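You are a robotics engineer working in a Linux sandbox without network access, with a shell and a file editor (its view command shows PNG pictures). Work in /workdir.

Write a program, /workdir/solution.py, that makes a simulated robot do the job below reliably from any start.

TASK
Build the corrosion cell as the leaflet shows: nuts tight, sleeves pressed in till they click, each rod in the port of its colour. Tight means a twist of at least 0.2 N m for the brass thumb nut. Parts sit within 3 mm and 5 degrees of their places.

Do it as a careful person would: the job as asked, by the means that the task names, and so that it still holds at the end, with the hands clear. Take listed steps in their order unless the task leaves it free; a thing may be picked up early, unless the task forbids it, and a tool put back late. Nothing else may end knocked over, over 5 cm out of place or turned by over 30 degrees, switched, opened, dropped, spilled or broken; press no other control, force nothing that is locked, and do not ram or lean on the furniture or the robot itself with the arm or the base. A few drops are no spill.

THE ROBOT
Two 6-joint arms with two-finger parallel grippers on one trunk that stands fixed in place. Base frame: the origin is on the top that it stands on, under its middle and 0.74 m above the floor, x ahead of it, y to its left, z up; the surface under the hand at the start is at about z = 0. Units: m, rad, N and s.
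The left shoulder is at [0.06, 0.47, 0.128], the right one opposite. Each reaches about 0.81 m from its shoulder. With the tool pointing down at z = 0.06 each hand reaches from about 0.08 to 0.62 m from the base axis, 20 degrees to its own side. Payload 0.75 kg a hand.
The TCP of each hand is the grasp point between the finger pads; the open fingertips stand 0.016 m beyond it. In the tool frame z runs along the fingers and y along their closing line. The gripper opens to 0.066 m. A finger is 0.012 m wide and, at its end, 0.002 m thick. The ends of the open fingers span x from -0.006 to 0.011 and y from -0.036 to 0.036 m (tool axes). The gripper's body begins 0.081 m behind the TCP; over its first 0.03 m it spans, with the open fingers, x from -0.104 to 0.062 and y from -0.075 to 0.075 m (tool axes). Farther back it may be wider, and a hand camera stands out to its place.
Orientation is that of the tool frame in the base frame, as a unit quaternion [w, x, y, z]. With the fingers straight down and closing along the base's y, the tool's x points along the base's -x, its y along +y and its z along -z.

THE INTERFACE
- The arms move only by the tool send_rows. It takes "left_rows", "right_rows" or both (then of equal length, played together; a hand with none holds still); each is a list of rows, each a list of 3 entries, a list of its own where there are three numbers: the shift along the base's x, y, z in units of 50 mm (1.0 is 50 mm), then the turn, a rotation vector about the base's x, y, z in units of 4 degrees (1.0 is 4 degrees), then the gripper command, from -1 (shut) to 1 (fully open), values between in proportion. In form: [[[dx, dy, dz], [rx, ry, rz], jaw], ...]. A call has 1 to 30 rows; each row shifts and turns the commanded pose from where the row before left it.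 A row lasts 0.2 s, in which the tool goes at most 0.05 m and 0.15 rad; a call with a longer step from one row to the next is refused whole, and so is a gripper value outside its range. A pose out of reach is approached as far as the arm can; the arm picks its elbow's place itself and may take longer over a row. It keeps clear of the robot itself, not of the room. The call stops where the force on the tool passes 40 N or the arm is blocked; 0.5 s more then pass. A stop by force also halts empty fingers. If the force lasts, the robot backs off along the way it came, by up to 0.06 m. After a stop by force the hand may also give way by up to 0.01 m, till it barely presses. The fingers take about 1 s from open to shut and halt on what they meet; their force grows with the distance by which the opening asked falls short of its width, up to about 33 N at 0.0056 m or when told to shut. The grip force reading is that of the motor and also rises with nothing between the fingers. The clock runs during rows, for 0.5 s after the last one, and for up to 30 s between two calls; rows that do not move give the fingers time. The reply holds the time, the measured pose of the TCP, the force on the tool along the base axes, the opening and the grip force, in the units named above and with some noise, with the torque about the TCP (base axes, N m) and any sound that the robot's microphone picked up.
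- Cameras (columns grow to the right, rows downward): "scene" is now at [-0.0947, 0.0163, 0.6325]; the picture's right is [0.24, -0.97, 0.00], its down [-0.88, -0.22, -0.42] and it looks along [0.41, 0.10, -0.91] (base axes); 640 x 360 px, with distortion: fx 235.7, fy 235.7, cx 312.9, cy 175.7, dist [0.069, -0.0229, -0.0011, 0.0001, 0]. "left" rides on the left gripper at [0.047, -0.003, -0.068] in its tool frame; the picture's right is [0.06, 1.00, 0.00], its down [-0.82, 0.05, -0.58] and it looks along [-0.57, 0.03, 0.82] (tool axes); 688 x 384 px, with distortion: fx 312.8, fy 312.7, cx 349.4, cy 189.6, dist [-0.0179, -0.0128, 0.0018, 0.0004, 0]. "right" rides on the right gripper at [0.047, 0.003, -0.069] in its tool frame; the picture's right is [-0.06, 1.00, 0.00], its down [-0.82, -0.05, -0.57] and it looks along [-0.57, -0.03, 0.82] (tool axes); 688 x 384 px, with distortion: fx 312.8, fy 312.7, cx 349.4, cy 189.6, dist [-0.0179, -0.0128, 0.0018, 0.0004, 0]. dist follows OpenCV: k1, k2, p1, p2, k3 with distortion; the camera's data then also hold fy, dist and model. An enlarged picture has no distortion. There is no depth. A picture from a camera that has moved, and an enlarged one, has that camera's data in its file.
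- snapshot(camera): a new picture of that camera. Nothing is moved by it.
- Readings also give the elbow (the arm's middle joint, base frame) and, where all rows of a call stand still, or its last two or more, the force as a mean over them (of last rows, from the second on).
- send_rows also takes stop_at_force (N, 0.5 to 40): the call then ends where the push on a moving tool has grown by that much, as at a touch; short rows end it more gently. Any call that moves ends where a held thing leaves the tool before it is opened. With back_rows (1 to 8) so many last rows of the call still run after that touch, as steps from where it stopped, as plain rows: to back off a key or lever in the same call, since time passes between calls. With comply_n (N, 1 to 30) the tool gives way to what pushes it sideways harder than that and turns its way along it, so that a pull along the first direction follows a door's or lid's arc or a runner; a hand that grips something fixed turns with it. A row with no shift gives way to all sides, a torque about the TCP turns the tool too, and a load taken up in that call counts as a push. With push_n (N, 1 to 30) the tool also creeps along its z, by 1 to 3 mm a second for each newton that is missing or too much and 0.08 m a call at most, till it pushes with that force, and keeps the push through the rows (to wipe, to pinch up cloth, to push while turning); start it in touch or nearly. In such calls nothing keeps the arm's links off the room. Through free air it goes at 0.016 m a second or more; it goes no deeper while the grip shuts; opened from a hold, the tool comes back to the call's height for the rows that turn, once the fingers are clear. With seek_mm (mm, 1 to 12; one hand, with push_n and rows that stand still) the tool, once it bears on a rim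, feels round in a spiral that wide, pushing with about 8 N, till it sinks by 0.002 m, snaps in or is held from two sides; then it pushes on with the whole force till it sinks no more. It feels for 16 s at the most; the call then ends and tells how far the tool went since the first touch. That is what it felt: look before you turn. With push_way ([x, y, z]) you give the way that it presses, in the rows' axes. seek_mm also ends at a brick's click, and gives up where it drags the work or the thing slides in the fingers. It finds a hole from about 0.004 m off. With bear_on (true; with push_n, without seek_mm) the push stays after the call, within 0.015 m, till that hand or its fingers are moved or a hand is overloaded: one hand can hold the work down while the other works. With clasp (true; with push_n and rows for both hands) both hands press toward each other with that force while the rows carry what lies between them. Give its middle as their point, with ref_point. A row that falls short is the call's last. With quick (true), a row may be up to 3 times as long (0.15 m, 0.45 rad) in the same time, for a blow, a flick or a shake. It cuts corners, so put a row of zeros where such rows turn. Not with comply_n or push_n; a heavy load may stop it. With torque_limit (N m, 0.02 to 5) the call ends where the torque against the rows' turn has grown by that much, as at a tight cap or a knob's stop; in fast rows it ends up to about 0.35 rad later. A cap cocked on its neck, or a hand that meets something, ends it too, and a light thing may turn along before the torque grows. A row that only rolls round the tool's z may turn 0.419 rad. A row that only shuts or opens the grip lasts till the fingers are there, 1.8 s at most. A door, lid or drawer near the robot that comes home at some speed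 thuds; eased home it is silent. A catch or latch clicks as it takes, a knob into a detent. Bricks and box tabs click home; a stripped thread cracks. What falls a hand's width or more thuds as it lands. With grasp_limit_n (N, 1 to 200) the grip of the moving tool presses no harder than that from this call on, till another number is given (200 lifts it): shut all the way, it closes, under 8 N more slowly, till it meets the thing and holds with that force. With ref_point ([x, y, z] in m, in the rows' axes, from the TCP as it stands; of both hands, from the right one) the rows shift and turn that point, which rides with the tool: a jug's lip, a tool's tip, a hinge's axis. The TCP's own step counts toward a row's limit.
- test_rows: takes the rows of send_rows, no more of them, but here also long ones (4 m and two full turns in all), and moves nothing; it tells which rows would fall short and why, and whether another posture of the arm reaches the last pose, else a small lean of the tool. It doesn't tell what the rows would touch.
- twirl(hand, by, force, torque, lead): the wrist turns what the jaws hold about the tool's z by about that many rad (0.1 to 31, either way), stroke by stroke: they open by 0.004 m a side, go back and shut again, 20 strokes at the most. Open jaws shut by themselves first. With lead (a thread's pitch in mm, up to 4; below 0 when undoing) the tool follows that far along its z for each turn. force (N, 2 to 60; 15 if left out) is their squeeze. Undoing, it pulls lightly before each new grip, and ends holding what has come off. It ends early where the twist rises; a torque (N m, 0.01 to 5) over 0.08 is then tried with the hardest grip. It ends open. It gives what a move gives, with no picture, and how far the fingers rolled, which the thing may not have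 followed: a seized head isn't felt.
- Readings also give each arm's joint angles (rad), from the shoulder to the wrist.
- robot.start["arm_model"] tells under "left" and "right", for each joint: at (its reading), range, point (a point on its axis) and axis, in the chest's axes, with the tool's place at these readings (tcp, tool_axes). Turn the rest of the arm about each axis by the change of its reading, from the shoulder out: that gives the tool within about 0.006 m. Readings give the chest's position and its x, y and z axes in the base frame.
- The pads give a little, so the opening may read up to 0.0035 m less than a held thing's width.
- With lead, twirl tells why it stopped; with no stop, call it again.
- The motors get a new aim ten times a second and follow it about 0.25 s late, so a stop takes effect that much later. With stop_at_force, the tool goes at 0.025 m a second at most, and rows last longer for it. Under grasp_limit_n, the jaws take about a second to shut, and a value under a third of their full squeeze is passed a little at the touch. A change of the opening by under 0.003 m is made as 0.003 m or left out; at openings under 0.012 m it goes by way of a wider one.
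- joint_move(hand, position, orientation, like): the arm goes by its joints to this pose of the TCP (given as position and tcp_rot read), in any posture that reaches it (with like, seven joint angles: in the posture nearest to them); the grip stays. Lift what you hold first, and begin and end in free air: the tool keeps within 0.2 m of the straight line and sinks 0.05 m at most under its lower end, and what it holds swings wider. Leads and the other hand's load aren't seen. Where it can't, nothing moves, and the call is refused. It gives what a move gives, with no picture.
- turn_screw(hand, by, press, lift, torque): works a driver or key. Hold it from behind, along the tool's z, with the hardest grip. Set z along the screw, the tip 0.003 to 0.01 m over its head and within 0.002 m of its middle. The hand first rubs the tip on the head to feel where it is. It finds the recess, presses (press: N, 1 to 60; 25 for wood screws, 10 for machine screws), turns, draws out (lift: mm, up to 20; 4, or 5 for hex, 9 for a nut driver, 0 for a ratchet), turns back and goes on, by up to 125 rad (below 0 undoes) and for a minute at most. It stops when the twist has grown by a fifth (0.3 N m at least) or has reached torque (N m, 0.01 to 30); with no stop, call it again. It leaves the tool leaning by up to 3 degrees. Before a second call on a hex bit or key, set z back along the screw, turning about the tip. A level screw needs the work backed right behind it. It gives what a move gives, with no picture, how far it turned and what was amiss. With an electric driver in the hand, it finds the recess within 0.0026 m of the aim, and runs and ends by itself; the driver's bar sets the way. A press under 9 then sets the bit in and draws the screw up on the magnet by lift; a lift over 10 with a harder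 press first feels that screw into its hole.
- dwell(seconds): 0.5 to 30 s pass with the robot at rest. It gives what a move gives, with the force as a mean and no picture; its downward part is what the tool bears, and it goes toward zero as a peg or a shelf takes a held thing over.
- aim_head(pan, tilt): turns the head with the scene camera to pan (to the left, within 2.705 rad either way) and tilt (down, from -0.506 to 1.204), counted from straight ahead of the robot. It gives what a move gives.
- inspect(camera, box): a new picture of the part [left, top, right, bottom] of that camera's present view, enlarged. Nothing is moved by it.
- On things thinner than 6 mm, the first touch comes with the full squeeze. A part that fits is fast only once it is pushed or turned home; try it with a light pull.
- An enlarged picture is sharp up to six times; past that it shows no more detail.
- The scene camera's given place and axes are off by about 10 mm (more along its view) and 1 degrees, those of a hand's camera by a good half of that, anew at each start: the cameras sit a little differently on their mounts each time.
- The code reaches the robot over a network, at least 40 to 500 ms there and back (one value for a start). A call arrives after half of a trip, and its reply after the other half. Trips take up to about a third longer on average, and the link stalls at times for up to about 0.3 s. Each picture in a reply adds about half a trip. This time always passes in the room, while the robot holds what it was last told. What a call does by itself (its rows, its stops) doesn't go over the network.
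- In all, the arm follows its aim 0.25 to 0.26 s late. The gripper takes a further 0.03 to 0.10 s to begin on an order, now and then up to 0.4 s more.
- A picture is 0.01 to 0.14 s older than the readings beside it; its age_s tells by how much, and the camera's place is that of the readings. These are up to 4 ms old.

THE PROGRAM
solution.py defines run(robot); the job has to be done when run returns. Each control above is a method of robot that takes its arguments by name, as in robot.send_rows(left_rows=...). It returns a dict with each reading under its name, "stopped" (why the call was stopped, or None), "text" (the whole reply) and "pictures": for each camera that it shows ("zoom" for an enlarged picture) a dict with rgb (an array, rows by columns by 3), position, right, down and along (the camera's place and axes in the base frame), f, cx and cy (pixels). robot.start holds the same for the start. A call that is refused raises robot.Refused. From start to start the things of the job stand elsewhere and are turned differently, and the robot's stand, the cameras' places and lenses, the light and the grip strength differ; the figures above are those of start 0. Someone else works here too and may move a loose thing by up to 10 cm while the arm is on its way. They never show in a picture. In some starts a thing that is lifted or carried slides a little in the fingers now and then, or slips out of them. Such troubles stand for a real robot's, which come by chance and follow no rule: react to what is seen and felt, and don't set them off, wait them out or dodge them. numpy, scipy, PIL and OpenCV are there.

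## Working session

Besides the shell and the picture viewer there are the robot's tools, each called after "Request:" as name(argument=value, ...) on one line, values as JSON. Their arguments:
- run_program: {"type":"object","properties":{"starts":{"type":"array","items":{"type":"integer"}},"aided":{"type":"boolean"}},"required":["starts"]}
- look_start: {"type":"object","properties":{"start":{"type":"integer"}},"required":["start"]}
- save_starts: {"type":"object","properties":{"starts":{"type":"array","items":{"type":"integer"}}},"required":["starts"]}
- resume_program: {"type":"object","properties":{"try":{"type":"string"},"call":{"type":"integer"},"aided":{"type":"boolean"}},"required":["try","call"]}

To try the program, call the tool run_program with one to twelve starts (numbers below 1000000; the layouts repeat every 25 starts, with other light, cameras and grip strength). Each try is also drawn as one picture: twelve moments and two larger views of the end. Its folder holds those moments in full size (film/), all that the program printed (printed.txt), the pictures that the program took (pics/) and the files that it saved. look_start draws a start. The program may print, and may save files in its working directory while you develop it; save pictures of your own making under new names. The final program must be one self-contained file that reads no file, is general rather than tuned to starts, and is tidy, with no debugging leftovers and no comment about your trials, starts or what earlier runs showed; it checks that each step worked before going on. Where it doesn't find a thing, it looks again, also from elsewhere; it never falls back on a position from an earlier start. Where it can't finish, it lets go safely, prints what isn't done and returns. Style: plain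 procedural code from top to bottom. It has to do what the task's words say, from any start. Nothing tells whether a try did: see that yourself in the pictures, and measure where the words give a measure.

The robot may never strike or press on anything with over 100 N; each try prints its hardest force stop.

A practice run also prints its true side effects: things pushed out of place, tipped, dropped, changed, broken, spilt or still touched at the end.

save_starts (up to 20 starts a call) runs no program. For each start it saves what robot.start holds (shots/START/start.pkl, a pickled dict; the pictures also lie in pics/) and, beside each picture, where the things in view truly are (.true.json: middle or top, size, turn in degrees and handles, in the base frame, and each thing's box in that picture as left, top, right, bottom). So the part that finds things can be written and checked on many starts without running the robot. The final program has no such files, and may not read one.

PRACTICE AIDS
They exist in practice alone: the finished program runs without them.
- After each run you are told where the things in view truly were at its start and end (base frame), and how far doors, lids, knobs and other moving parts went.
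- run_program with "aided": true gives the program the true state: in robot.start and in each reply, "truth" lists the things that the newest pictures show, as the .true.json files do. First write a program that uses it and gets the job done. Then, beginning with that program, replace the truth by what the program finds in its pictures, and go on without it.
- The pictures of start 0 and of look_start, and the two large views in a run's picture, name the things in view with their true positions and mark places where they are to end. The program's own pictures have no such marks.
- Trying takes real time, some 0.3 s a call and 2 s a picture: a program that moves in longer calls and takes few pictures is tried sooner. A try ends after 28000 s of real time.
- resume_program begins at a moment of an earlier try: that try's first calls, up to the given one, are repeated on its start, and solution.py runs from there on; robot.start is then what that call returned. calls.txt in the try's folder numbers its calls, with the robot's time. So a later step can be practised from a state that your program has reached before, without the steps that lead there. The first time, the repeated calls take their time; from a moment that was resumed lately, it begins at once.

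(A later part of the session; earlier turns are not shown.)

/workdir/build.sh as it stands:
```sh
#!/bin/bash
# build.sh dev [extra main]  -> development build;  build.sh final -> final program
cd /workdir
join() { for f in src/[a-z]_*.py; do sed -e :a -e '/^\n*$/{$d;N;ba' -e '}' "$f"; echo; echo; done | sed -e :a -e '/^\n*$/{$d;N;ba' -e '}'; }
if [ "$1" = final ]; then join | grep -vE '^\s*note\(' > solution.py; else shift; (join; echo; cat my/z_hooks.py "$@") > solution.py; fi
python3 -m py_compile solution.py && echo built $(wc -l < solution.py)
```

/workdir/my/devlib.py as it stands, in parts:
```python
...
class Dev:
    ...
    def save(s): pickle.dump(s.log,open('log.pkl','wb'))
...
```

Request:
run_program(starts=[20,21,22,23,24,45,46,47,48,49,277,278])

```text
start 20: the program ran to its end; ended at 1668 s after 896 calls; force stops 0; side effects: none; picture: runs/066_start20/film.png
truly, at the start (base frame, m): cell stand middle [0.229, 0.003, 0.06], turned -88.0 degrees; glass jar middle [0.243, 0.158, 0.041], turned -79.0 degrees; orange rim gasket middle [0.375, 0.165, 0.006], turned -90.0 degrees; white cell lid middle [0.325, 0.358, 0.014], turned 40.0 degrees; green specimen rod middle [0.401, -0.315, 0.077], turned -85.0 degrees; purple gas tube middle [0.409, -0.407, 0.068], turned -85.0 degrees; red graphite rod middle [0.389, -0.178, 0.068], turned -85.0 degrees; red graphite rod middle [0.405, -0.361, 0.068], turned -85.0 degrees; blue reference electrode middle [0.397, -0.269, 0.068], turned -85.0 degrees; yellow temperature probe middle [0.393, -0.223, 0.068], turned -85.0 degrees; brass thumb nut middle [0.385, -0.119, 0.008], turned 142.0 degrees; brass thumb nut middle [0.227, -0.156, 0.008], turned -153.0 degrees; brass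 thumb nut middle [0.21, -0.31, 0.008], turned -40.0 degrees; black port sleeve middle [0.183, -0.25, 0.012], turned 61.0 degrees; black port sleeve middle [0.285, -0.448, 0.012], turned -87.0 degrees; black port sleeve middle [0.095, -0.192, 0.012], turned 165.0 degrees
truly, at the end (base frame, m): cell stand middle [0.229, 0.003, 0.06], turned -88.0 degrees; glass jar middle [0.23, 0.002, 0.05], turned -50.0 degrees; white cell lid middle [0.229, 0.003, 0.108], turned -89.0 degrees; green specimen rod middle [0.23, 0.003, 0.101], turned -93.0 degrees; purple gas tube middle [0.263, 0.003, 0.092], turned -92.0 degrees; red graphite rod middle [0.239, 0.034, 0.092], turned -103.0 degrees; red graphite rod middle [0.241, -0.028, 0.092], turned 68.0 degrees; blue reference electrode middle [0.202, 0.022, 0.092], turned -122.0 degrees; yellow temperature probe middle [0.203, -0.017, 0.092], turned -148.0 degrees; brass thumb nut middle [0.194, -0.052, 0.111], turned 89.0 degrees; brass thumb nut middle [0.19, 0.055, 0.111], turned 160.0 degrees; brass thumb nut middle [0.294, 0.005, 0.111], turned 175.0 degrees; black port sleeve middle [0.203, -0.017, 0.107], turned 72.0 degrees; black port sleeve middle [0.262, 0.003, 0.107], turned -45.0 degrees; black port sleeve middle [0.202, 0.021, 0.107], turned -163.0 degrees; black port sleeve middle [0.229, 0.003, 0.125], turned 168.0 degrees
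Trouble: the right arm was stopped on its way: stopped in row 6 (right hand): the held thing left the tool; the commanded pose is now the measured one
The cell is built.

start 21: the program ran to its end; ended at 1777 s after 940 calls; force stops 0; side effects: none; picture: runs/066_start21/film.png
truly, at the start (base frame, m): cell stand middle [0.207, -0.081, 0.06], turned 151.0 degrees; glass jar middle [0.206, 0.125, 0.041], turned 99.0 degrees; orange rim gasket middle [0.369, 0.129, 0.006], turned -87.0 degrees; white cell lid middle [0.304, 0.327, 0.014], turned -80.0 degrees; green specimen rod middle [0.451, -0.296, 0.077], turned -92.0 degrees; purple gas tube middle [0.448, -0.388, 0.068], turned -92.0 degrees; red graphite rod middle [0.456, -0.158, 0.068], turned -92.0 degrees; red graphite rod middle [0.449, -0.342, 0.068], turned -92.0 degrees; blue reference electrode middle [0.453, -0.25, 0.068], turned -92.0 degrees; yellow temperature probe middle [0.454, -0.204, 0.068], turned -92.0 degrees; brass thumb nut middle [0.399, -0.015, 0.008], turned -123.0 degrees; brass thumb nut middle [0.222, -0.249, 0.008], turned 149.0 degrees; brass thumb nut middle [0.333, -0.249, 0.008], turned 92.0 degrees; black port sleeve middle [0.362, -0.415, 0.012], turned -86.0 degrees; black port sleeve middle [0.366, -0.144, 0.012], turned 31.0 degrees; black port sleeve middle [0.298, -0.316, 0.012], turned -151.0 degrees
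truly, at the end (base frame, m): cell stand middle [0.207, -0.083, 0.06], turned 150.0 degrees; white cell lid middle [0.207, -0.084, 0.108], turned 150.0 degrees; green specimen rod middle [0.207, -0.083, 0.101], turned -113.0 degrees; purple gas tube middle [0.19, -0.112, 0.092], turned -44.0 degrees; red graphite rod middle [0.229, -0.108, 0.092], turned -84.0 degrees; red graphite rod middle [0.175, -0.076, 0.092], turned -2.0 degrees; blue reference electrode middle [0.237, -0.07, 0.092], turned 92.0 degrees; yellow temperature probe middle [0.204, -0.05, 0.092], turned 101.0 degrees; brass thumb nut middle [0.18, -0.024, 0.111], turned -119.0 degrees; brass thumb nut middle [0.174, -0.139, 0.111], turned 116.0 degrees; brass thumb nut middle [0.272, -0.078, 0.111], turned 98.0 degrees; black port sleeve middle [0.204, -0.051, 0.107], turned 38.0 degrees; black port sleeve middle [0.207, -0.084, 0.125], turned 169.0 degrees; black port sleeve middle [0.237, -0.07, 0.107], turned -154.0 degrees; black port sleeve middle [0.19, -0.112, 0.107], turned -163.0 degrees; black port sleeve middle [0.175, -0.077, 0.107], turned 61.0 degrees
Trouble: the sleeve is not where it was
The cell is built.

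start 22: the program ran to its end; ended at 1670 s after 922 calls; force stops 0; side effects: none; picture: runs/066_start22/film.png
truly, at the start (base frame, m): cell stand middle [0.228, -0.056, 0.06], turned 3.0 degrees; glass jar middle [0.24, 0.099, 0.041], turned -84.0 degrees; orange rim gasket middle [0.384, 0.151, 0.006], turned -84.0 degrees; white cell lid middle [0.211, 0.328, 0.014], turned -2.0 degrees; green specimen rod middle [0.418, -0.27, 0.077], turned -89.0 degrees; purple gas tube middle [0.419, -0.362, 0.068], turned -89.0 degrees; red graphite rod middle [0.416, -0.132, 0.068], turned -89.0 degrees; red graphite rod middle [0.419, -0.316, 0.068], turned -89.0 degrees; blue reference electrode middle [0.417, -0.224, 0.068], turned -89.0 degrees; yellow temperature probe middle [0.417, -0.178, 0.068], turned -89.0 degrees; brass thumb nut middle [0.266, -0.306, 0.008], turned -145.0 degrees; brass thumb nut middle [0.083, -0.099, 0.008], turned -159.0 degrees; brass thumb nut middle [0.274, -0.526, 0.008], turned 72.0 degrees; black port sleeve middle [0.26, -0.247, 0.012], turned -134.0 degrees; black port sleeve middle [0.342, -0.409, 0.012], turned -29.0 degrees; black port sleeve middle [0.429, -0.414, 0.012], turned -34.0 degrees
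truly, at the end (base frame, m): cell stand middle [0.228, -0.056, 0.06], turned 2.0 degrees; glass jar middle [0.228, -0.056, 0.05], turned -142.0 degrees; white cell lid middle [0.228, -0.056, 0.108], turned 2.0 degrees; green specimen rod middle [0.228, -0.055, 0.101], turned -90.0 degrees; purple gas tube middle [0.227, -0.022, 0.092], turned -16.0 degrees; red graphite rod middle [0.259, -0.044, 0.092], turned -4.0 degrees; red graphite rod middle [0.197, -0.047, 0.092], turned -163.0 degrees; blue reference electrode middle [0.21, -0.083, 0.092], turned -79.0 degrees; yellow temperature probe middle [0.249, -0.081, 0.092], turned -74.0 degrees; brass thumb nut middle [0.177, -0.096, 0.111], turned -85.0 degrees; brass thumb nut middle [0.226, 0.009, 0.111], turned 85.0 degrees; brass thumb nut middle [0.283, -0.091, 0.111], turned 77.0 degrees; black port sleeve middle [0.249, -0.081, 0.107], turned -61.0 degrees; black port sleeve middle [0.259, -0.044, 0.107], turned 36.0 degrees; black port sleeve middle [0.21, -0.083, 0.107], turned 16.0 degrees; black port sleeve middle [0.196, -0.047, 0.107], turned -106.0 degrees
Trouble: the sleeve is not where it was
The cell is built.

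start 23: the program ran to its end; ended at 1618 s after 890 calls; force stops 0; side effects: none; picture: runs/066_start23/film.png
truly, at the start (base frame, m): cell stand middle [0.327, 0.007, 0.06], turned 85.0 degrees; glass jar middle [0.122, 0.148, 0.041], turned 121.0 degrees; orange rim gasket middle [0.142, 0.292, 0.006], turned 5.0 degrees; white cell lid middle [0.402, 0.386, 0.014], turned 82.0 degrees; green specimen rod middle [0.376, -0.301, 0.077], turned -94.0 degrees; purple gas tube middle [0.371, -0.393, 0.068], turned -94.0 degrees; red graphite rod middle [0.385, -0.164, 0.068], turned -94.0 degrees; red graphite rod middle [0.373, -0.347, 0.068], turned -94.0 degrees; blue reference electrode middle [0.379, -0.255, 0.068], turned -94.0 degrees; yellow temperature probe middle [0.382, -0.209, 0.068], turned -94.0 degrees; brass thumb nut middle [0.204, -0.105, 0.008], turned 99.0 degrees; brass thumb nut middle [0.582, -0.323, 0.008], turned -149.0 degrees; brass thumb nut middle [0.222, -0.458, 0.008], turned -52.0 degrees; black port sleeve middle [0.292, -0.382, 0.012], turned -16.0 degrees; black port sleeve middle [0.193, -0.296, 0.012], turned -137.0 degrees; black port sleeve middle [0.208, 0.012, 0.012], turned -52.0 degrees
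truly, at the end (base frame, m): cell stand middle [0.326, 0.006, 0.06], turned 83.0 degrees; glass jar middle [0.325, 0.007, 0.05], turned 175.0 degrees; white cell lid middle [0.326, 0.006, 0.108], turned 83.0 degrees; green specimen rod middle [0.326, 0.006, 0.101], turned -110.0 degrees; purple gas tube middle [0.293, 0.011, 0.092], turned -94.0 degrees; red graphite rod middle [0.312, -0.023, 0.092], turned -121.0 degrees; red graphite rod middle [0.32, 0.039, 0.092], turned 79.0 degrees; blue reference electrode middle [0.35, -0.016, 0.092], turned -33.0 degrees; yellow temperature probe middle [0.355, 0.022, 0.092], turned -145.0 degrees; brass thumb nut middle [0.369, 0.054, 0.111], turned 94.0 degrees; brass thumb nut middle [0.261, 0.014, 0.111], turned 172.0 degrees; brass thumb nut middle [0.356, -0.051, 0.111], turned 8.0 degrees; black port sleeve middle [0.312, -0.024, 0.107], turned -103.0 degrees; black port sleeve middle [0.35, -0.016, 0.107], turned -53.0 degrees; black port sleeve middle [0.32, 0.039, 0.107], turned -83.0 degrees; black port sleeve middle [0.293, 0.011, 0.107], turned 3.0 degrees
Trouble: the jar is not where it was
The cell is built.

start 24: the program ran to its end; ended at 1730 s after 935 calls; force stops 0; side effects: none; picture: runs/066_start24/film.png
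truly, at the start (base frame, m): cell stand middle [0.358, 0.002, 0.06], turned -92.0 degrees; glass jar middle [0.151, 0.08, 0.041], turned 5.0 degrees; orange rim gasket middle [0.366, 0.177, 0.006], turned 12.0 degrees; white cell lid middle [0.335, 0.407, 0.014], turned -81.0 degrees; green specimen rod middle [0.461, -0.306, 0.077], turned -89.0 degrees; purple gas tube middle [0.463, -0.398, 0.068], turned -89.0 degrees; red graphite rod middle [0.46, -0.168, 0.068], turned -89.0 degrees; red graphite rod middle [0.462, -0.352, 0.068], turned -89.0 degrees; blue reference electrode middle [0.461, -0.26, 0.068], turned -89.0 degrees; yellow temperature probe middle [0.46, -0.214, 0.068], turned -89.0 degrees; brass thumb nut middle [0.564, -0.235, 0.008], turned 26.0 degrees; brass thumb nut middle [0.128, -0.137, 0.008], turned -155.0 degrees; brass thumb nut middle [0.266, -0.176, 0.008], turned 170.0 degrees; black port sleeve middle [0.477, -0.018, 0.012], turned 116.0 degrees; black port sleeve middle [0.301, -0.43, 0.012], turned -22.0 degrees; black port sleeve middle [0.381, -0.176, 0.012], turned 87.0 degrees
truly, at the end (base frame, m): cell stand middle [0.359, 0.002, 0.06], turned -92.0 degrees; glass jar middle [0.359, 0.002, 0.05], turned 76.0 degrees; white cell lid middle [0.359, 0.003, 0.108], turned -92.0 degrees; green specimen rod middle [0.359, 0.002, 0.101], turned -113.0 degrees; purple gas tube middle [0.392, 0.001, 0.092], turned 28.0 degrees; red graphite rod middle [0.37, 0.034, 0.092], turned 46.0 degrees; red graphite rod middle [0.368, -0.029, 0.092], turned 73.0 degrees; blue reference electrode middle [0.333, 0.023, 0.092], turned -98.0 degrees; yellow temperature probe middle [0.332, -0.016, 0.092], turned -162.0 degrees; brass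 thumb nut middle [0.32, -0.05, 0.111], turned -88.0 degrees; brass thumb nut middle [0.323, 0.057, 0.111], turned -178.0 degrees; brass thumb nut middle [0.424, 0.0, 0.111], turned -153.0 degrees; black port sleeve middle [0.359, 0.003, 0.125], turned 56.0 degrees; black port sleeve middle [0.333, 0.023, 0.107], turned 110.0 degrees; black port sleeve middle [0.332, -0.016, 0.107], turned 159.0 degrees; black port sleeve middle [0.392, 0.002, 0.107], turned -88.0 degrees
The cell is built.

start 45: the program ran to its end; ended at 1502 s after 862 calls; force stops 0; side effects: none; picture: runs/066_start45/film.png
truly, at the start (base frame, m): cell stand middle [0.229, 0.003, 0.06], turned -88.0 degrees; glass jar middle [0.243, 0.158, 0.041], turned -79.0 degrees; orange rim gasket middle [0.375, 0.165, 0.006], turned -90.0 degrees; white cell lid middle [0.325, 0.358, 0.014], turned 40.0 degrees; green specimen rod middle [0.401, -0.315, 0.077], turned -85.0 degrees; purple gas tube middle [0.409, -0.407, 0.068], turned -85.0 degrees; red graphite rod middle [0.389, -0.178, 0.068], turned -85.0 degrees; red graphite rod middle [0.405, -0.361, 0.068], turned -85.0 degrees; blue reference electrode middle [0.397, -0.269, 0.068], turned -85.0 degrees; yellow temperature probe middle [0.393, -0.223, 0.068], turned -85.0 degrees; brass thumb nut middle [0.385, -0.119, 0.008], turned 142.0 degrees; brass thumb nut middle [0.227, -0.156, 0.008], turned -153.0 degrees; brass thumb nut middle [0.21, -0.31, 0.008], turned -40.0 degrees; black port sleeve middle [0.183, -0.25, 0.012], turned 61.0 degrees; black port sleeve middle [0.285, -0.448, 0.012], turned -87.0 degrees; black port sleeve middle [0.095, -0.192, 0.012], turned 165.0 degrees
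truly, at the end (base frame, m): cell stand middle [0.23, 0.004, 0.06], turned -88.0 degrees; white cell lid middle [0.23, 0.005, 0.108], turned -88.0 degrees; green specimen rod middle [0.23, 0.005, 0.101], turned -92.0 degrees; purple gas tube middle [0.263, 0.006, 0.092], turned -92.0 degrees; red graphite rod middle [0.24, 0.036, 0.092], turned -102.0 degrees; red graphite rod middle [0.242, -0.026, 0.092], turned 73.0 degrees; blue reference electrode middle [0.203, 0.023, 0.092], turned -121.0 degrees; yellow temperature probe middle [0.204, -0.016, 0.092], turned -147.0 degrees; brass thumb nut middle [0.191, 0.056, 0.111], turned 27.0 degrees; brass thumb nut middle [0.295, 0.007, 0.111], turned 166.0 degrees; brass thumb nut middle [0.195, -0.05, 0.111], turned 15.0 degrees; black port sleeve middle [0.241, -0.027, 0.107], turned 80.0 degrees; black port sleeve middle [0.23, 0.005, 0.125], turned -9.0 degrees; black port sleeve middle [0.204, -0.016, 0.107], turned 153.0 degrees; black port sleeve middle [0.203, 0.023, 0.107], turned -147.0 degrees; black port sleeve middle [0.239, 0.036, 0.107], turned 153.0 degrees
Trouble: the left arm was stopped on its way: stopped in row 5 (left hand): the held thing left the tool; the commanded pose is now the measured one
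The cell is built.

start 46: the program ran to its end; ended at 1802 s after 911 calls; force stops 0; side effects: none; picture: runs/066_start46/film.png
truly, at the start (base frame, m): cell stand middle [0.207, -0.08, 0.06], turned 151.0 degrees; glass jar middle [0.205, 0.125, 0.041], turned 99.0 degrees; orange rim gasket middle [0.369, 0.129, 0.006], turned -87.0 degrees; white cell lid middle [0.304, 0.327, 0.014], turned -80.0 degrees; green specimen rod middle [0.451, -0.295, 0.077], turned -92.0 degrees; purple gas tube middle [0.448, -0.387, 0.068], turned -92.0 degrees; red graphite rod middle [0.456, -0.157, 0.068], turned -92.0 degrees; red graphite rod middle [0.449, -0.341, 0.068], turned -92.0 degrees; blue reference electrode middle [0.453, -0.249, 0.068], turned -92.0 degrees; yellow temperature probe middle [0.454, -0.203, 0.068], turned -92.0 degrees; brass thumb nut middle [0.399, -0.014, 0.008], turned -123.0 degrees; brass thumb nut middle [0.222, -0.249, 0.008], turned 149.0 degrees; brass thumb nut middle [0.333, -0.249, 0.008], turned 92.0 degrees; black port sleeve middle [0.362, -0.415, 0.012], turned -86.0 degrees; black port sleeve middle [0.366, -0.144, 0.012], turned 31.0 degrees; black port sleeve middle [0.298, -0.316, 0.012], turned -151.0 degrees
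truly, at the end (base frame, m): cell stand middle [0.207, -0.083, 0.06], turned 150.0 degrees; glass jar middle [0.207, -0.083, 0.05], turned 18.0 degrees; orange rim gasket middle [0.206, -0.084, 0.088], turned -65.0 degrees; white cell lid middle [0.207, -0.084, 0.108], turned 149.0 degrees; green specimen rod middle [0.208, -0.083, 0.101], turned -109.0 degrees; purple gas tube middle [0.191, -0.112, 0.092], turned -44.0 degrees; red graphite rod middle [0.175, -0.076, 0.092], turned -169.0 degrees; red graphite rod middle [0.229, -0.108, 0.092], turned 87.0 degrees; blue reference electrode middle [0.238, -0.071, 0.092], turned 91.0 degrees; yellow temperature probe middle [0.204, -0.051, 0.092], turned 116.0 degrees; brass thumb nut middle [0.18, -0.024, 0.111], turned -111.0 degrees; brass thumb nut middle [0.174, -0.139, 0.111], turned 145.0 degrees; brass thumb nut middle [0.272, -0.078, 0.111], turned 47.0 degrees; black port sleeve middle [0.204, -0.051, 0.107], turned 33.0 degrees; black port sleeve middle [0.19, -0.112, 0.107], turned -101.0 degrees; black port sleeve middle [0.238, -0.07, 0.107], turned -161.0 degrees
Trouble: the sleeve is not where it was
The cell is built.

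start 47: the program ran to its end; ended at 1624 s after 914 calls; force stops 0; side effects: none; picture: runs/066_start47/film.png
truly, at the start (base frame, m): cell stand middle [0.228, -0.056, 0.06], turned 3.0 degrees; glass jar middle [0.24, 0.099, 0.041], turned -84.0 degrees; orange rim gasket middle [0.384, 0.152, 0.006], turned -84.0 degrees; white cell lid middle [0.211, 0.328, 0.014], turned -2.0 degrees; green specimen rod middle [0.418, -0.27, 0.077], turned -89.0 degrees; purple gas tube middle [0.42, -0.362, 0.068], turned -89.0 degrees; red graphite rod middle [0.416, -0.132, 0.068], turned -89.0 degrees; red graphite rod middle [0.419, -0.316, 0.068], turned -89.0 degrees; blue reference electrode middle [0.418, -0.224, 0.068], turned -89.0 degrees; yellow temperature probe middle [0.417, -0.178, 0.068], turned -89.0 degrees; brass thumb nut middle [0.266, -0.306, 0.008], turned -145.0 degrees; brass thumb nut middle [0.083, -0.099, 0.008], turned -159.0 degrees; brass thumb nut middle [0.274, -0.526, 0.008], turned 72.0 degrees; black port sleeve middle [0.26, -0.247, 0.012], turned -134.0 degrees; black port sleeve middle [0.342, -0.409, 0.012], turned -29.0 degrees; black port sleeve middle [0.429, -0.414, 0.012], turned -34.0 degrees
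truly, at the end (base frame, m): cell stand middle [0.229, -0.055, 0.06], turned 3.0 degrees; glass jar middle [0.229, -0.055, 0.05], turned -132.0 degrees; white cell lid middle [0.229, -0.056, 0.108], turned 2.0 degrees; green specimen rod middle [0.228, -0.056, 0.101], turned -90.0 degrees; purple gas tube middle [0.227, -0.023, 0.092], turned -16.0 degrees; red graphite rod middle [0.197, -0.047, 0.092], turned -170.0 degrees; red graphite rod middle [0.26, -0.044, 0.092], turned -155.0 degrees; blue reference electrode middle [0.21, -0.083, 0.092], turned -80.0 degrees; yellow temperature probe middle [0.249, -0.081, 0.092], turned -65.0 degrees; brass thumb nut middle [0.226, 0.01, 0.111], turned 108.0 degrees; brass thumb nut middle [0.177, -0.095, 0.111], turned 165.0 degrees; brass thumb nut middle [0.284, -0.09, 0.111], turned 132.0 degrees; black port sleeve middle [0.249, -0.081, 0.107], turned -66.0 degrees; black port sleeve middle [0.259, -0.044, 0.107], turned 41.0 degrees; black port sleeve middle [0.21, -0.083, 0.107], turned 136.0 degrees; black port sleeve middle [0.197, -0.047, 0.107], turned -111.0 degrees
The cell is built.

start 48: the program ran to its end; ended at 1575 s after 852 calls; force stops 0; side effects: none; picture: runs/066_start48/film.png
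truly, at the start (base frame, m): cell stand middle [0.327, 0.007, 0.06], turned 85.0 degrees; glass jar middle [0.122, 0.148, 0.041], turned 121.0 degrees; orange rim gasket middle [0.142, 0.292, 0.006], turned 5.0 degrees; white cell lid middle [0.402, 0.386, 0.014], turned 82.0 degrees; green specimen rod middle [0.376, -0.301, 0.077], turned -94.0 degrees; purple gas tube middle [0.371, -0.393, 0.068], turned -94.0 degrees; red graphite rod middle [0.385, -0.164, 0.068], turned -94.0 degrees; red graphite rod middle [0.373, -0.347, 0.068], turned -94.0 degrees; blue reference electrode middle [0.379, -0.255, 0.068], turned -94.0 degrees; yellow temperature probe middle [0.382, -0.209, 0.068], turned -94.0 degrees; brass thumb nut middle [0.204, -0.105, 0.008], turned 99.0 degrees; brass thumb nut middle [0.582, -0.323, 0.008], turned -149.0 degrees; brass thumb nut middle [0.222, -0.458, 0.008], turned -52.0 degrees; black port sleeve middle [0.292, -0.382, 0.012], turned -16.0 degrees; black port sleeve middle [0.193, -0.296, 0.012], turned -137.0 degrees; black port sleeve middle [0.208, 0.012, 0.012], turned -52.0 degrees
truly, at the end (base frame, m): cell stand middle [0.327, 0.006, 0.06], turned 84.0 degrees; glass jar middle [0.327, 0.006, 0.05], turned -145.0 degrees; white cell lid middle [0.327, 0.007, 0.108], turned 84.0 degrees; green specimen rod middle [0.327, 0.007, 0.101], turned -109.0 degrees; purple gas tube middle [0.294, 0.011, 0.092], turned -89.0 degrees; red graphite rod middle [0.314, -0.023, 0.092], turned -120.0 degrees; red graphite rod middle [0.32, 0.039, 0.092], turned 76.0 degrees; blue reference electrode middle [0.351, -0.016, 0.092], turned -29.0 degrees; yellow temperature probe middle [0.356, 0.024, 0.092], turned -143.0 degrees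; brass thumb nut middle [0.369, 0.056, 0.111], turned 96.0 degrees; brass thumb nut middle [0.262, 0.013, 0.111], turned -136.0 degrees; brass thumb nut middle [0.358, -0.05, 0.111], turned 60.0 degrees; black port sleeve middle [0.351, -0.015, 0.107], turned 113.0 degrees; black port sleeve middle [0.355, 0.023, 0.107], turned -132.0 degrees; black port sleeve middle [0.32, 0.039, 0.107], turned -113.0 degrees; black port sleeve middle [0.313, -0.023, 0.107], turned -86.0 degrees
Trouble: the nut is not where it was
The cell is built.

start 49: the program ran to its end; ended at 2265 s after 1096 calls; force stops 5, the hardest at 40 N; side effects: none; picture: runs/066_start49/film.png
truly, at the start (base frame, m): cell stand middle [0.358, 0.002, 0.06], turned -92.0 degrees; glass jar middle [0.151, 0.08, 0.041], turned 5.0 degrees; orange rim gasket middle [0.366, 0.177, 0.006], turned 12.0 degrees; white cell lid middle [0.335, 0.407, 0.014], turned -81.0 degrees; green specimen rod middle [0.461, -0.306, 0.077], turned -89.0 degrees; purple gas tube middle [0.463, -0.398, 0.068], turned -89.0 degrees; red graphite rod middle [0.46, -0.168, 0.068], turned -89.0 degrees; red graphite rod middle [0.462, -0.352, 0.068], turned -89.0 degrees; blue reference electrode middle [0.461, -0.26, 0.068], turned -89.0 degrees; yellow temperature probe middle [0.46, -0.214, 0.068], turned -89.0 degrees; brass thumb nut middle [0.564, -0.235, 0.008], turned 26.0 degrees; brass thumb nut middle [0.128, -0.137, 0.008], turned -155.0 degrees; brass thumb nut middle [0.266, -0.176, 0.008], turned 170.0 degrees; black port sleeve middle [0.477, -0.018, 0.012], turned 116.0 degrees; black port sleeve middle [0.301, -0.43, 0.012], turned -22.0 degrees; black port sleeve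 middle [0.381, -0.176, 0.012], turned 87.0 degrees
truly, at the end (base frame, m): cell stand middle [0.358, 0.003, 0.06], turned -91.0 degrees; glass jar middle [0.359, 0.003, 0.05], turned 75.0 degrees; white cell lid middle [0.358, 0.003, 0.108], turned -92.0 degrees; green specimen rod middle [0.358, 0.003, 0.101], turned 52.0 degrees; purple gas tube middle [0.391, 0.002, 0.092], turned 27.0 degrees; red graphite rod middle [0.367, -0.029, 0.092], turned -98.0 degrees; red graphite rod middle [0.369, 0.034, 0.092], turned 48.0 degrees; blue reference electrode middle [0.332, 0.023, 0.092], turned -97.0 degrees; yellow temperature probe middle [0.331, -0.016, 0.092], turned -152.0 degrees; brass thumb nut middle [0.32, -0.049, 0.111], turned -24.0 degrees; brass thumb nut middle [0.322, 0.057, 0.111], turned -167.0 degrees; brass thumb nut middle [0.423, 0.001, 0.112], turned -58.0 degrees; black port sleeve middle [0.358, 0.003, 0.125], turned -111.0 degrees; black port sleeve middle [0.332, 0.023, 0.107], turned 115.0 degrees; black port sleeve middle [0.391, 0.002, 0.107], turned 61.0 degrees; black port sleeve middle [0.367, -0.029, 0.107], turned -124.0 degrees
The cell is built.

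start 277: the program ran to its end; ended at 1909 s after 930 calls; force stops 1, the hardest at 46 N; side effects: none; picture: runs/066_start277/film.png
truly, at the start (base frame, m): cell stand middle [0.326, -0.06, 0.06], turned -88.0 degrees; glass jar middle [0.158, -0.043, 0.041], turned -8.0 degrees; orange rim gasket middle [0.406, 0.137, 0.006], turned -106.0 degrees; white cell lid middle [0.314, 0.32, 0.014], turned -18.0 degrees; green specimen rod middle [0.409, -0.318, 0.077], turned -94.0 degrees; purple gas tube middle [0.403, -0.41, 0.068], turned -94.0 degrees; red graphite rod middle [0.419, -0.181, 0.068], turned -94.0 degrees; red graphite rod middle [0.406, -0.364, 0.068], turned -94.0 degrees; blue reference electrode middle [0.412, -0.273, 0.068], turned -94.0 degrees; yellow temperature probe middle [0.416, -0.227, 0.068], turned -94.0 degrees; brass thumb nut middle [0.188, -0.137, 0.008], turned 78.0 degrees; brass thumb nut middle [0.139, -0.234, 0.008], turned -49.0 degrees; brass thumb nut middle [0.28, -0.341, 0.008], turned -164.0 degrees; black port sleeve middle [0.448, -0.062, 0.012], turned -96.0 degrees; black port sleeve middle [0.273, -0.182, 0.012], turned 177.0 degrees; black port sleeve middle [0.487, -0.466, 0.012], turned -170.0 degrees
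truly, at the end (base frame, m): cell stand middle [0.326, -0.06, 0.06], turned -88.0 degrees; glass jar middle [0.326, -0.061, 0.05], turned -60.0 degrees; white cell lid middle [0.326, -0.061, 0.108], turned -88.0 degrees; green specimen rod middle [0.326, -0.061, 0.101], turned -108.0 degrees; purple gas tube middle [0.359, -0.06, 0.092], turned -111.0 degrees; red graphite rod middle [0.335, -0.029, 0.092], turned -102.0 degrees; red graphite rod middle [0.338, -0.092, 0.092], turned 63.0 degrees; blue reference electrode middle [0.299, -0.043, 0.092], turned -119.0 degrees; yellow temperature probe middle [0.3, -0.081, 0.092], turned -137.0 degrees; brass thumb nut middle [0.287, -0.009, 0.111], turned -12.0 degrees; brass thumb nut middle [0.391, -0.058, 0.111], turned -96.0 degrees; brass thumb nut middle [0.29, -0.115, 0.111], turned 94.0 degrees; black port sleeve middle [0.326, -0.061, 0.125], turned -179.0 degrees; black port sleeve middle [0.299, -0.043, 0.107], turned -96.0 degrees; black port sleeve middle [0.337, -0.092, 0.107], turned -88.0 degrees; black port sleeve middle [0.335, -0.029, 0.107], turned -42.0 degrees
The cell is built.

start 278: the program ran to its end; ended at 1758 s after 816 calls; force stops 0; side effects: none; picture: runs/066_start278/film.png
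truly, at the start (base frame, m): cell stand middle [0.201, 0.011, 0.06], turned 84.0 degrees; glass jar middle [0.195, 0.169, 0.041], turned -81.0 degrees; orange rim gasket middle [0.365, 0.076, 0.006], turned 80.0 degrees; white cell lid middle [0.446, 0.364, 0.014], turned 111.0 degrees; green specimen rod middle [0.357, -0.321, 0.077], turned -92.0 degrees; purple gas tube middle [0.354, -0.413, 0.068], turned -92.0 degrees; red graphite rod middle [0.36, -0.183, 0.068], turned -92.0 degrees; red graphite rod middle [0.355, -0.367, 0.068], turned -92.0 degrees; blue reference electrode middle [0.358, -0.275, 0.068], turned -92.0 degrees; yellow temperature probe middle [0.359, -0.229, 0.068], turned -92.0 degrees; brass thumb nut middle [0.054, -0.152, 0.008], turned -156.0 degrees; brass thumb nut middle [0.241, -0.142, 0.008], turned -91.0 degrees; brass thumb nut middle [0.424, -0.313, 0.008], turned -32.0 degrees; black port sleeve middle [0.366, -0.116, 0.012], turned -125.0 degrees; black port sleeve middle [0.119, -0.283, 0.012], turned 152.0 degrees; black port sleeve middle [0.184, -0.309, 0.012], turned 141.0 degrees
truly, at the end (base frame, m): cell stand middle [0.201, 0.011, 0.06], turned 83.0 degrees; glass jar middle [0.2, 0.011, 0.05], turned -171.0 degrees; orange rim gasket middle [0.201, 0.011, 0.088], turned 107.0 degrees; white cell lid middle [0.201, 0.012, 0.108], turned 83.0 degrees; green specimen rod middle [0.201, 0.012, 0.101], turned -92.0 degrees; purple gas tube middle [0.168, 0.016, 0.092], turned -113.0 degrees; red graphite rod middle [0.187, -0.018, 0.092], turned -102.0 degrees; red graphite rod middle [0.194, 0.044, 0.092], turned -77.0 degrees; blue reference electrode middle [0.225, -0.01, 0.092], turned 8.0 degrees; yellow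 temperature probe middle [0.229, 0.028, 0.092], turned -156.0 degrees; brass thumb nut middle [0.136, 0.019, 0.111], turned 168.0 degrees; brass thumb nut middle [0.231, -0.046, 0.111], turned -88.0 degrees; brass thumb nut middle [0.244, 0.06, 0.111], turned 149.0 degrees; black port sleeve middle [0.168, 0.016, 0.107], turned -150.0 degrees; black port sleeve middle [0.201, 0.012, 0.125], turned 156.0 degrees; black port sleeve middle [0.229, 0.028, 0.107], turned 150.0 degrees
The cell is built.
```

```bash
cd /workdir && cp solution.py my/backup/solution_066.py && md5sum solution.py; ls runs/066_start49 | head; head -5 runs/066_start49/calls.txt | cut -c1-200; grep -n -i 'stop\|force' runs/066_start49/calls.txt | cut -c1-200 | head -40; echo; grep -n -i 'stop\|force' runs/066_start277/calls.txt | cut -c1-200 | head -20; grep -n "^PORTS\|^STUDS" -A2 src/b_parts.py
```

```text
9fc4802d098034492e8b3d4a666e9585  solution.py
calls.txt
film
film.png
pics
printed.txt
solution.py
1 1.6 s send_rows
2 4.6 s send_rows
3 5.7 s joint_move
4 7.5 s send_rows
5 9.0 s send_rows

4:STUDS = [polar(65, a * DEG) for a in (0, 125, -125)]
5:PORTS = [("green", (0, 0, 28.2))] + [
6-    (colour, polar(33, a * DEG) + (10.0,))
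7-    for colour, a in (("red", 72), ("red", 288), ("yellow", 216), ("blue", 144), ("purple", 0))]
```

```bash
cd /workdir && mkdir -p my/ev && python3 - <<'E'
import glob
from PIL import Image, ImageDraw
S=[20,21,22,23,24,45,46,47,48,49,277,278]
print(sorted(glob.glob('runs/066_start20/film/*')))
W=Image.new('RGB',(4*400,3*330))
for i,s in enumerate(S):
    f=sorted(glob.glob(f'runs/066_start{s}/film/*'))
    im=Image.open(f[11] if len(f)>11 else f[-1]).convert('RGB')
    w,h=im.size
    im=im.crop((int(w*.3),int(h*.22),int(w*.75),int(h*.88))).resize((400,330),Image.LANCZOS)
    ImageDraw.Draw(im).text((5,5),str(s),fill=(255,255,0))
    W.paste(im,(i%4*400,i//4*330))
W.save('my/ev/ends066.png')
E
awk '{t=$2; if (NR>1 && t-p>20) print p, $0; p=t}' runs/066_start49/calls.txt | head -30; ls runs/066_start49/pics | wc -l
```

```text
['runs/066_start20/film/00_0s.png', 'runs/066_start20/film/01_59s.png', 'runs/066_start20/film/02_121s.png', 'runs/066_start20/film/03_186s.png', 'runs/066_start20/film/04_293s.png', 'runs/066_start20/film/05_388s.png', 'runs/066_start20/film/06_598s.png', 'runs/066_start20/film/07_819s.png', 'runs/066_start20/film/08_1012s.png', 'runs/066_start20/film/09_1183s.png', 'runs/066_start20/film/10_1456s.png', 'runs/066_start20/film/11_1668s.png']
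20.9 20 47.6 s send_rows
165.6 76 186.3 s send_rows
1410.0 654 1446.2 s send_rows
556
```

View /workdir/my/ev/ends066.png

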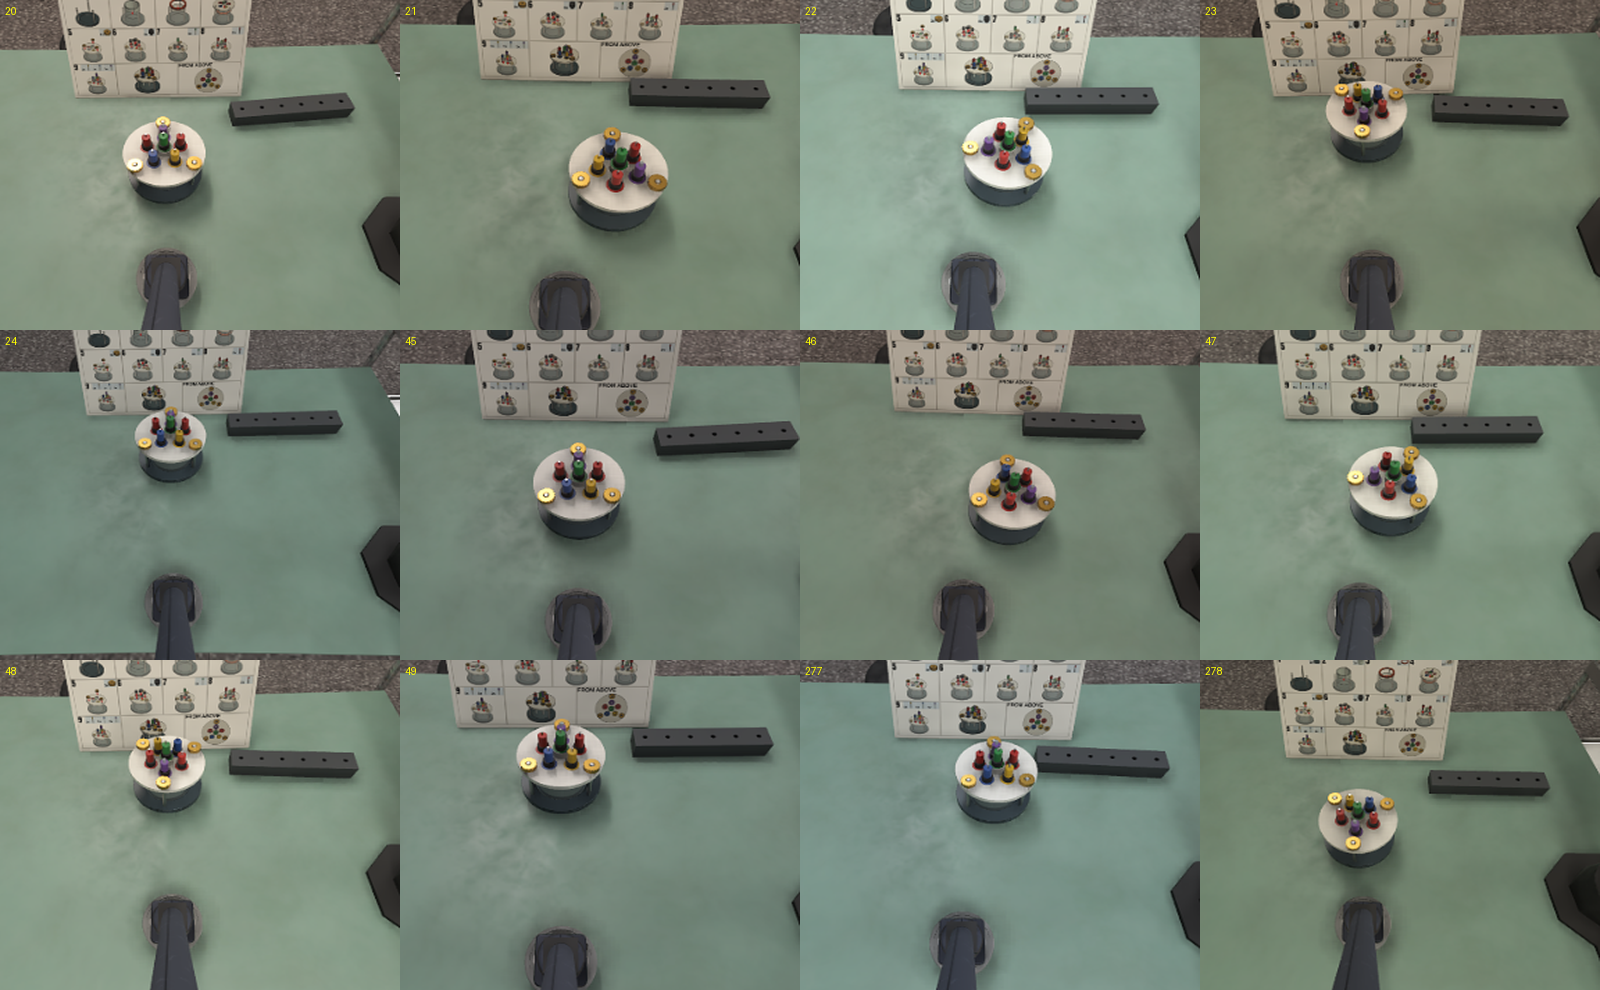

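```bash
cd /workdir && ./build.sh dev
```

```text
built 2647
```

Request:
run_program(starts=[49,277,74,99], aided=true)

```text
start 49: the program ran to its end; ended at 2374 s after 1150 calls; force stops 3, the hardest at 40 N; side effects: none; picture: runs/067_start49/film.png
truly, at the start (base frame, m): cell stand middle [0.358, 0.002, 0.06], turned -92.0 degrees; glass jar middle [0.151, 0.08, 0.041], turned 5.0 degrees; orange rim gasket middle [0.366, 0.177, 0.006], turned 12.0 degrees; white cell lid middle [0.335, 0.407, 0.014], turned -81.0 degrees; green specimen rod middle [0.461, -0.306, 0.077], turned -89.0 degrees; purple gas tube middle [0.463, -0.398, 0.068], turned -89.0 degrees; red graphite rod middle [0.46, -0.168, 0.068], turned -89.0 degrees; red graphite rod middle [0.462, -0.352, 0.068], turned -89.0 degrees; blue reference electrode middle [0.461, -0.26, 0.068], turned -89.0 degrees; yellow temperature probe middle [0.46, -0.214, 0.068], turned -89.0 degrees; brass thumb nut middle [0.564, -0.235, 0.008], turned 26.0 degrees; brass thumb nut middle [0.128, -0.137, 0.008], turned -155.0 degrees; brass thumb nut middle [0.266, -0.176, 0.008], turned 170.0 degrees; black port sleeve middle [0.477, -0.018, 0.012], turned 116.0 degrees; black port sleeve middle [0.301, -0.43, 0.012], turned -22.0 degrees; black port sleeve middle [0.381, -0.176, 0.012], turned 87.0 degrees
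truly, at the end (base frame, m): cell stand middle [0.364, 0.001, 0.06], turned -97.0 degrees; glass jar middle [0.365, 0.0, 0.05], turned 70.0 degrees; white cell lid middle [0.364, 0.0, 0.108], turned -97.0 degrees; green specimen rod middle [0.364, 0.001, 0.101], turned 69.0 degrees; purple gas tube middle [0.397, -0.003, 0.092], turned 2.0 degrees; red graphite rod middle [0.37, -0.032, 0.092], turned -108.0 degrees; red graphite rod middle [0.379, 0.03, 0.092], turned 35.0 degrees; blue reference electrode middle [0.34, 0.023, 0.092], turned -99.0 degrees; yellow temperature probe middle [0.335, -0.015, 0.092], turned -171.0 degrees; brass thumb nut middle [0.321, -0.047, 0.111], turned -134.0 degrees; brass thumb nut middle [0.334, 0.058, 0.111], turned 161.0 degrees; brass thumb nut middle [0.429, -0.007, 0.111], turned -121.0 degrees; black port sleeve middle [0.364, 0.0, 0.125], turned 59.0 degrees; black port sleeve middle [0.37, -0.032, 0.107], turned -91.0 degrees; black port sleeve middle [0.34, 0.023, 0.107], turned 153.0 degrees; black port sleeve middle [0.335, -0.015, 0.107], turned -35.0 degrees
Trouble: the right arm was stopped on its way: stopped in row 5 (right hand): the held thing left the tool; the commanded pose is now the measured one
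Trouble: the fingers lost a nut
The cell is built.
calls 1150 clock 2374 real 3104

start 277: the program ran to its end; ended at 1855 s after 901 calls; force stops 0; side effects: none; picture: runs/067_start277/film.png
truly, at the start (base frame, m): cell stand middle [0.326, -0.06, 0.06], turned -88.0 degrees; glass jar middle [0.158, -0.043, 0.041], turned -8.0 degrees; orange rim gasket middle [0.406, 0.137, 0.006], turned -106.0 degrees; white cell lid middle [0.314, 0.32, 0.014], turned -18.0 degrees; green specimen rod middle [0.409, -0.318, 0.077], turned -94.0 degrees; purple gas tube middle [0.403, -0.41, 0.068], turned -94.0 degrees; red graphite rod middle [0.419, -0.181, 0.068], turned -94.0 degrees; red graphite rod middle [0.406, -0.364, 0.068], turned -94.0 degrees; blue reference electrode middle [0.412, -0.273, 0.068], turned -94.0 degrees; yellow temperature probe middle [0.416, -0.227, 0.068], turned -94.0 degrees; brass thumb nut middle [0.188, -0.137, 0.008], turned 78.0 degrees; brass thumb nut middle [0.139, -0.234, 0.008], turned -49.0 degrees; brass thumb nut middle [0.28, -0.341, 0.008], turned -164.0 degrees; black port sleeve middle [0.448, -0.062, 0.012], turned -96.0 degrees; black port sleeve middle [0.273, -0.182, 0.012], turned 177.0 degrees; black port sleeve middle [0.487, -0.466, 0.012], turned -170.0 degrees
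truly, at the end (base frame, m): cell stand middle [0.327, -0.06, 0.06], turned -88.0 degrees; glass jar middle [0.327, -0.059, 0.05], turned -61.0 degrees; white cell lid middle [0.327, -0.06, 0.108], turned -88.0 degrees; green specimen rod middle [0.327, -0.06, 0.101], turned -108.0 degrees; purple gas tube middle [0.36, -0.059, 0.092], turned -112.0 degrees; red graphite rod middle [0.338, -0.091, 0.092], turned -87.0 degrees; red graphite rod middle [0.337, -0.028, 0.092], turned 58.0 degrees; blue reference electrode middle [0.3, -0.041, 0.092], turned -147.0 degrees; yellow temperature probe middle [0.301, -0.08, 0.092], turned -142.0 degrees; brass thumb nut middle [0.288, -0.008, 0.111], turned -30.0 degrees; brass thumb nut middle [0.392, -0.058, 0.111], turned -113.0 degrees; brass thumb nut middle [0.291, -0.114, 0.111], turned -139.0 degrees; black port sleeve middle [0.327, -0.06, 0.125], turned -179.0 degrees; black port sleeve middle [0.3, -0.041, 0.107], turned -95.0 degrees; black port sleeve middle [0.338, -0.091, 0.107], turned -97.0 degrees; black port sleeve middle [0.336, -0.028, 0.107], turned -50.0 degrees
Trouble: the hand has drifted off a nut's axis
The cell is built.
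calls 901 clock 1855 real 2258

start 74: the program ran to its end; ended at 1747 s after 904 calls; force stops 0; side effects: none; picture: runs/067_start74/film.png
truly, at the start (base frame, m): cell stand middle [0.358, 0.002, 0.06], turned -92.0 degrees; glass jar middle [0.151, 0.08, 0.041], turned 5.0 degrees; orange rim gasket middle [0.366, 0.177, 0.006], turned 12.0 degrees; white cell lid middle [0.335, 0.407, 0.014], turned -81.0 degrees; green specimen rod middle [0.462, -0.306, 0.077], turned -89.0 degrees; purple gas tube middle [0.463, -0.398, 0.068], turned -89.0 degrees; red graphite rod middle [0.46, -0.168, 0.068], turned -89.0 degrees; red graphite rod middle [0.462, -0.352, 0.068], turned -89.0 degrees; blue reference electrode middle [0.461, -0.26, 0.068], turned -89.0 degrees; yellow temperature probe middle [0.46, -0.214, 0.068], turned -89.0 degrees; brass thumb nut middle [0.564, -0.235, 0.008], turned 26.0 degrees; brass thumb nut middle [0.128, -0.136, 0.008], turned -155.0 degrees; brass thumb nut middle [0.266, -0.176, 0.008], turned 171.0 degrees; black port sleeve middle [0.477, -0.018, 0.012], turned 116.0 degrees; black port sleeve middle [0.301, -0.43, 0.012], turned -22.0 degrees; black port sleeve middle [0.381, -0.176, 0.012], turned 87.0 degrees
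truly, at the end (base frame, m): cell stand middle [0.359, 0.002, 0.06], turned -92.0 degrees; glass jar middle [0.359, 0.003, 0.05], turned 75.0 degrees; white cell lid middle [0.359, 0.002, 0.108], turned -92.0 degrees; green specimen rod middle [0.359, 0.003, 0.101], turned 57.0 degrees; purple gas tube middle [0.392, 0.001, 0.092], turned 27.0 degrees; red graphite rod middle [0.367, -0.03, 0.092], turned -98.0 degrees; red graphite rod middle [0.37, 0.033, 0.092], turned 45.0 degrees; blue reference electrode middle [0.333, 0.023, 0.092], turned -100.0 degrees; yellow temperature probe middle [0.331, -0.016, 0.092], turned -153.0 degrees; brass thumb nut middle [0.32, -0.05, 0.111], turned -38.0 degrees; brass thumb nut middle [0.323, 0.057, 0.111], turned -177.0 degrees; brass thumb nut middle [0.424, 0.0, 0.111], turned -106.0 degrees; black port sleeve middle [0.359, 0.002, 0.125], turned 57.0 degrees; black port sleeve middle [0.331, -0.016, 0.107], turned -6.0 degrees; black port sleeve middle [0.391, 0.001, 0.107], turned 92.0 degrees; black port sleeve middle [0.333, 0.023, 0.107], turned 21.0 degrees
Trouble: the fingers lost a nut
The cell is built.
calls 904 clock 1747 real 2113

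start 99: the program ran to its end; ended at 1765 s after 954 calls; force stops 0; side effects: none; picture: runs/067_start99/film.png
truly, at the start (base frame, m): cell stand middle [0.358, 0.002, 0.06], turned -92.0 degrees; glass jar middle [0.151, 0.08, 0.041], turned 5.0 degrees; orange rim gasket middle [0.366, 0.177, 0.006], turned 12.0 degrees; white cell lid middle [0.335, 0.407, 0.014], turned -81.0 degrees; green specimen rod middle [0.462, -0.306, 0.077], turned -89.0 degrees; purple gas tube middle [0.463, -0.398, 0.068], turned -89.0 degrees; red graphite rod middle [0.46, -0.168, 0.068], turned -89.0 degrees; red graphite rod middle [0.462, -0.352, 0.068], turned -89.0 degrees; blue reference electrode middle [0.461, -0.26, 0.068], turned -89.0 degrees; yellow temperature probe middle [0.46, -0.214, 0.068], turned -89.0 degrees; brass thumb nut middle [0.564, -0.235, 0.008], turned 26.0 degrees; brass thumb nut middle [0.128, -0.136, 0.008], turned -155.0 degrees; brass thumb nut middle [0.266, -0.176, 0.008], turned 171.0 degrees; black port sleeve middle [0.477, -0.018, 0.012], turned 116.0 degrees; black port sleeve middle [0.301, -0.43, 0.012], turned -22.0 degrees; black port sleeve middle [0.381, -0.176, 0.012], turned 87.0 degrees
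truly, at the end (base frame, m): cell stand middle [0.359, 0.005, 0.06], turned -90.0 degrees; glass jar middle [0.36, 0.005, 0.05], turned 78.0 degrees; white cell lid middle [0.359, 0.004, 0.108], turned -90.0 degrees; green specimen rod middle [0.359, 0.005, 0.101], turned 54.0 degrees; purple gas tube middle [0.392, 0.004, 0.092], turned 23.0 degrees; red graphite rod middle [0.369, -0.027, 0.092], turned -101.0 degrees; red graphite rod middle [0.369, 0.036, 0.092], turned 48.0 degrees; blue reference electrode middle [0.332, 0.024, 0.092], turned -96.0 degrees; yellow temperature probe middle [0.332, -0.015, 0.092], turned -158.0 degrees; brass thumb nut middle [0.424, 0.005, 0.112], turned 52.0 degrees; brass thumb nut middle [0.321, 0.058, 0.112], turned -58.0 degrees; brass thumb nut middle [0.322, -0.048, 0.111], turned 157.0 degrees; black port sleeve middle [0.359, 0.004, 0.125], turned -55.0 degrees; black port sleeve middle [0.369, 0.036, 0.107], turned 57.0 degrees; black port sleeve middle [0.332, 0.024, 0.107], turned 160.0 degrees; black port sleeve middle [0.332, -0.015, 0.107], turned -53.0 degrees
Trouble: the left hand does not get to its place
The cell is built.
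calls 954 clock 1765 real 2313
```

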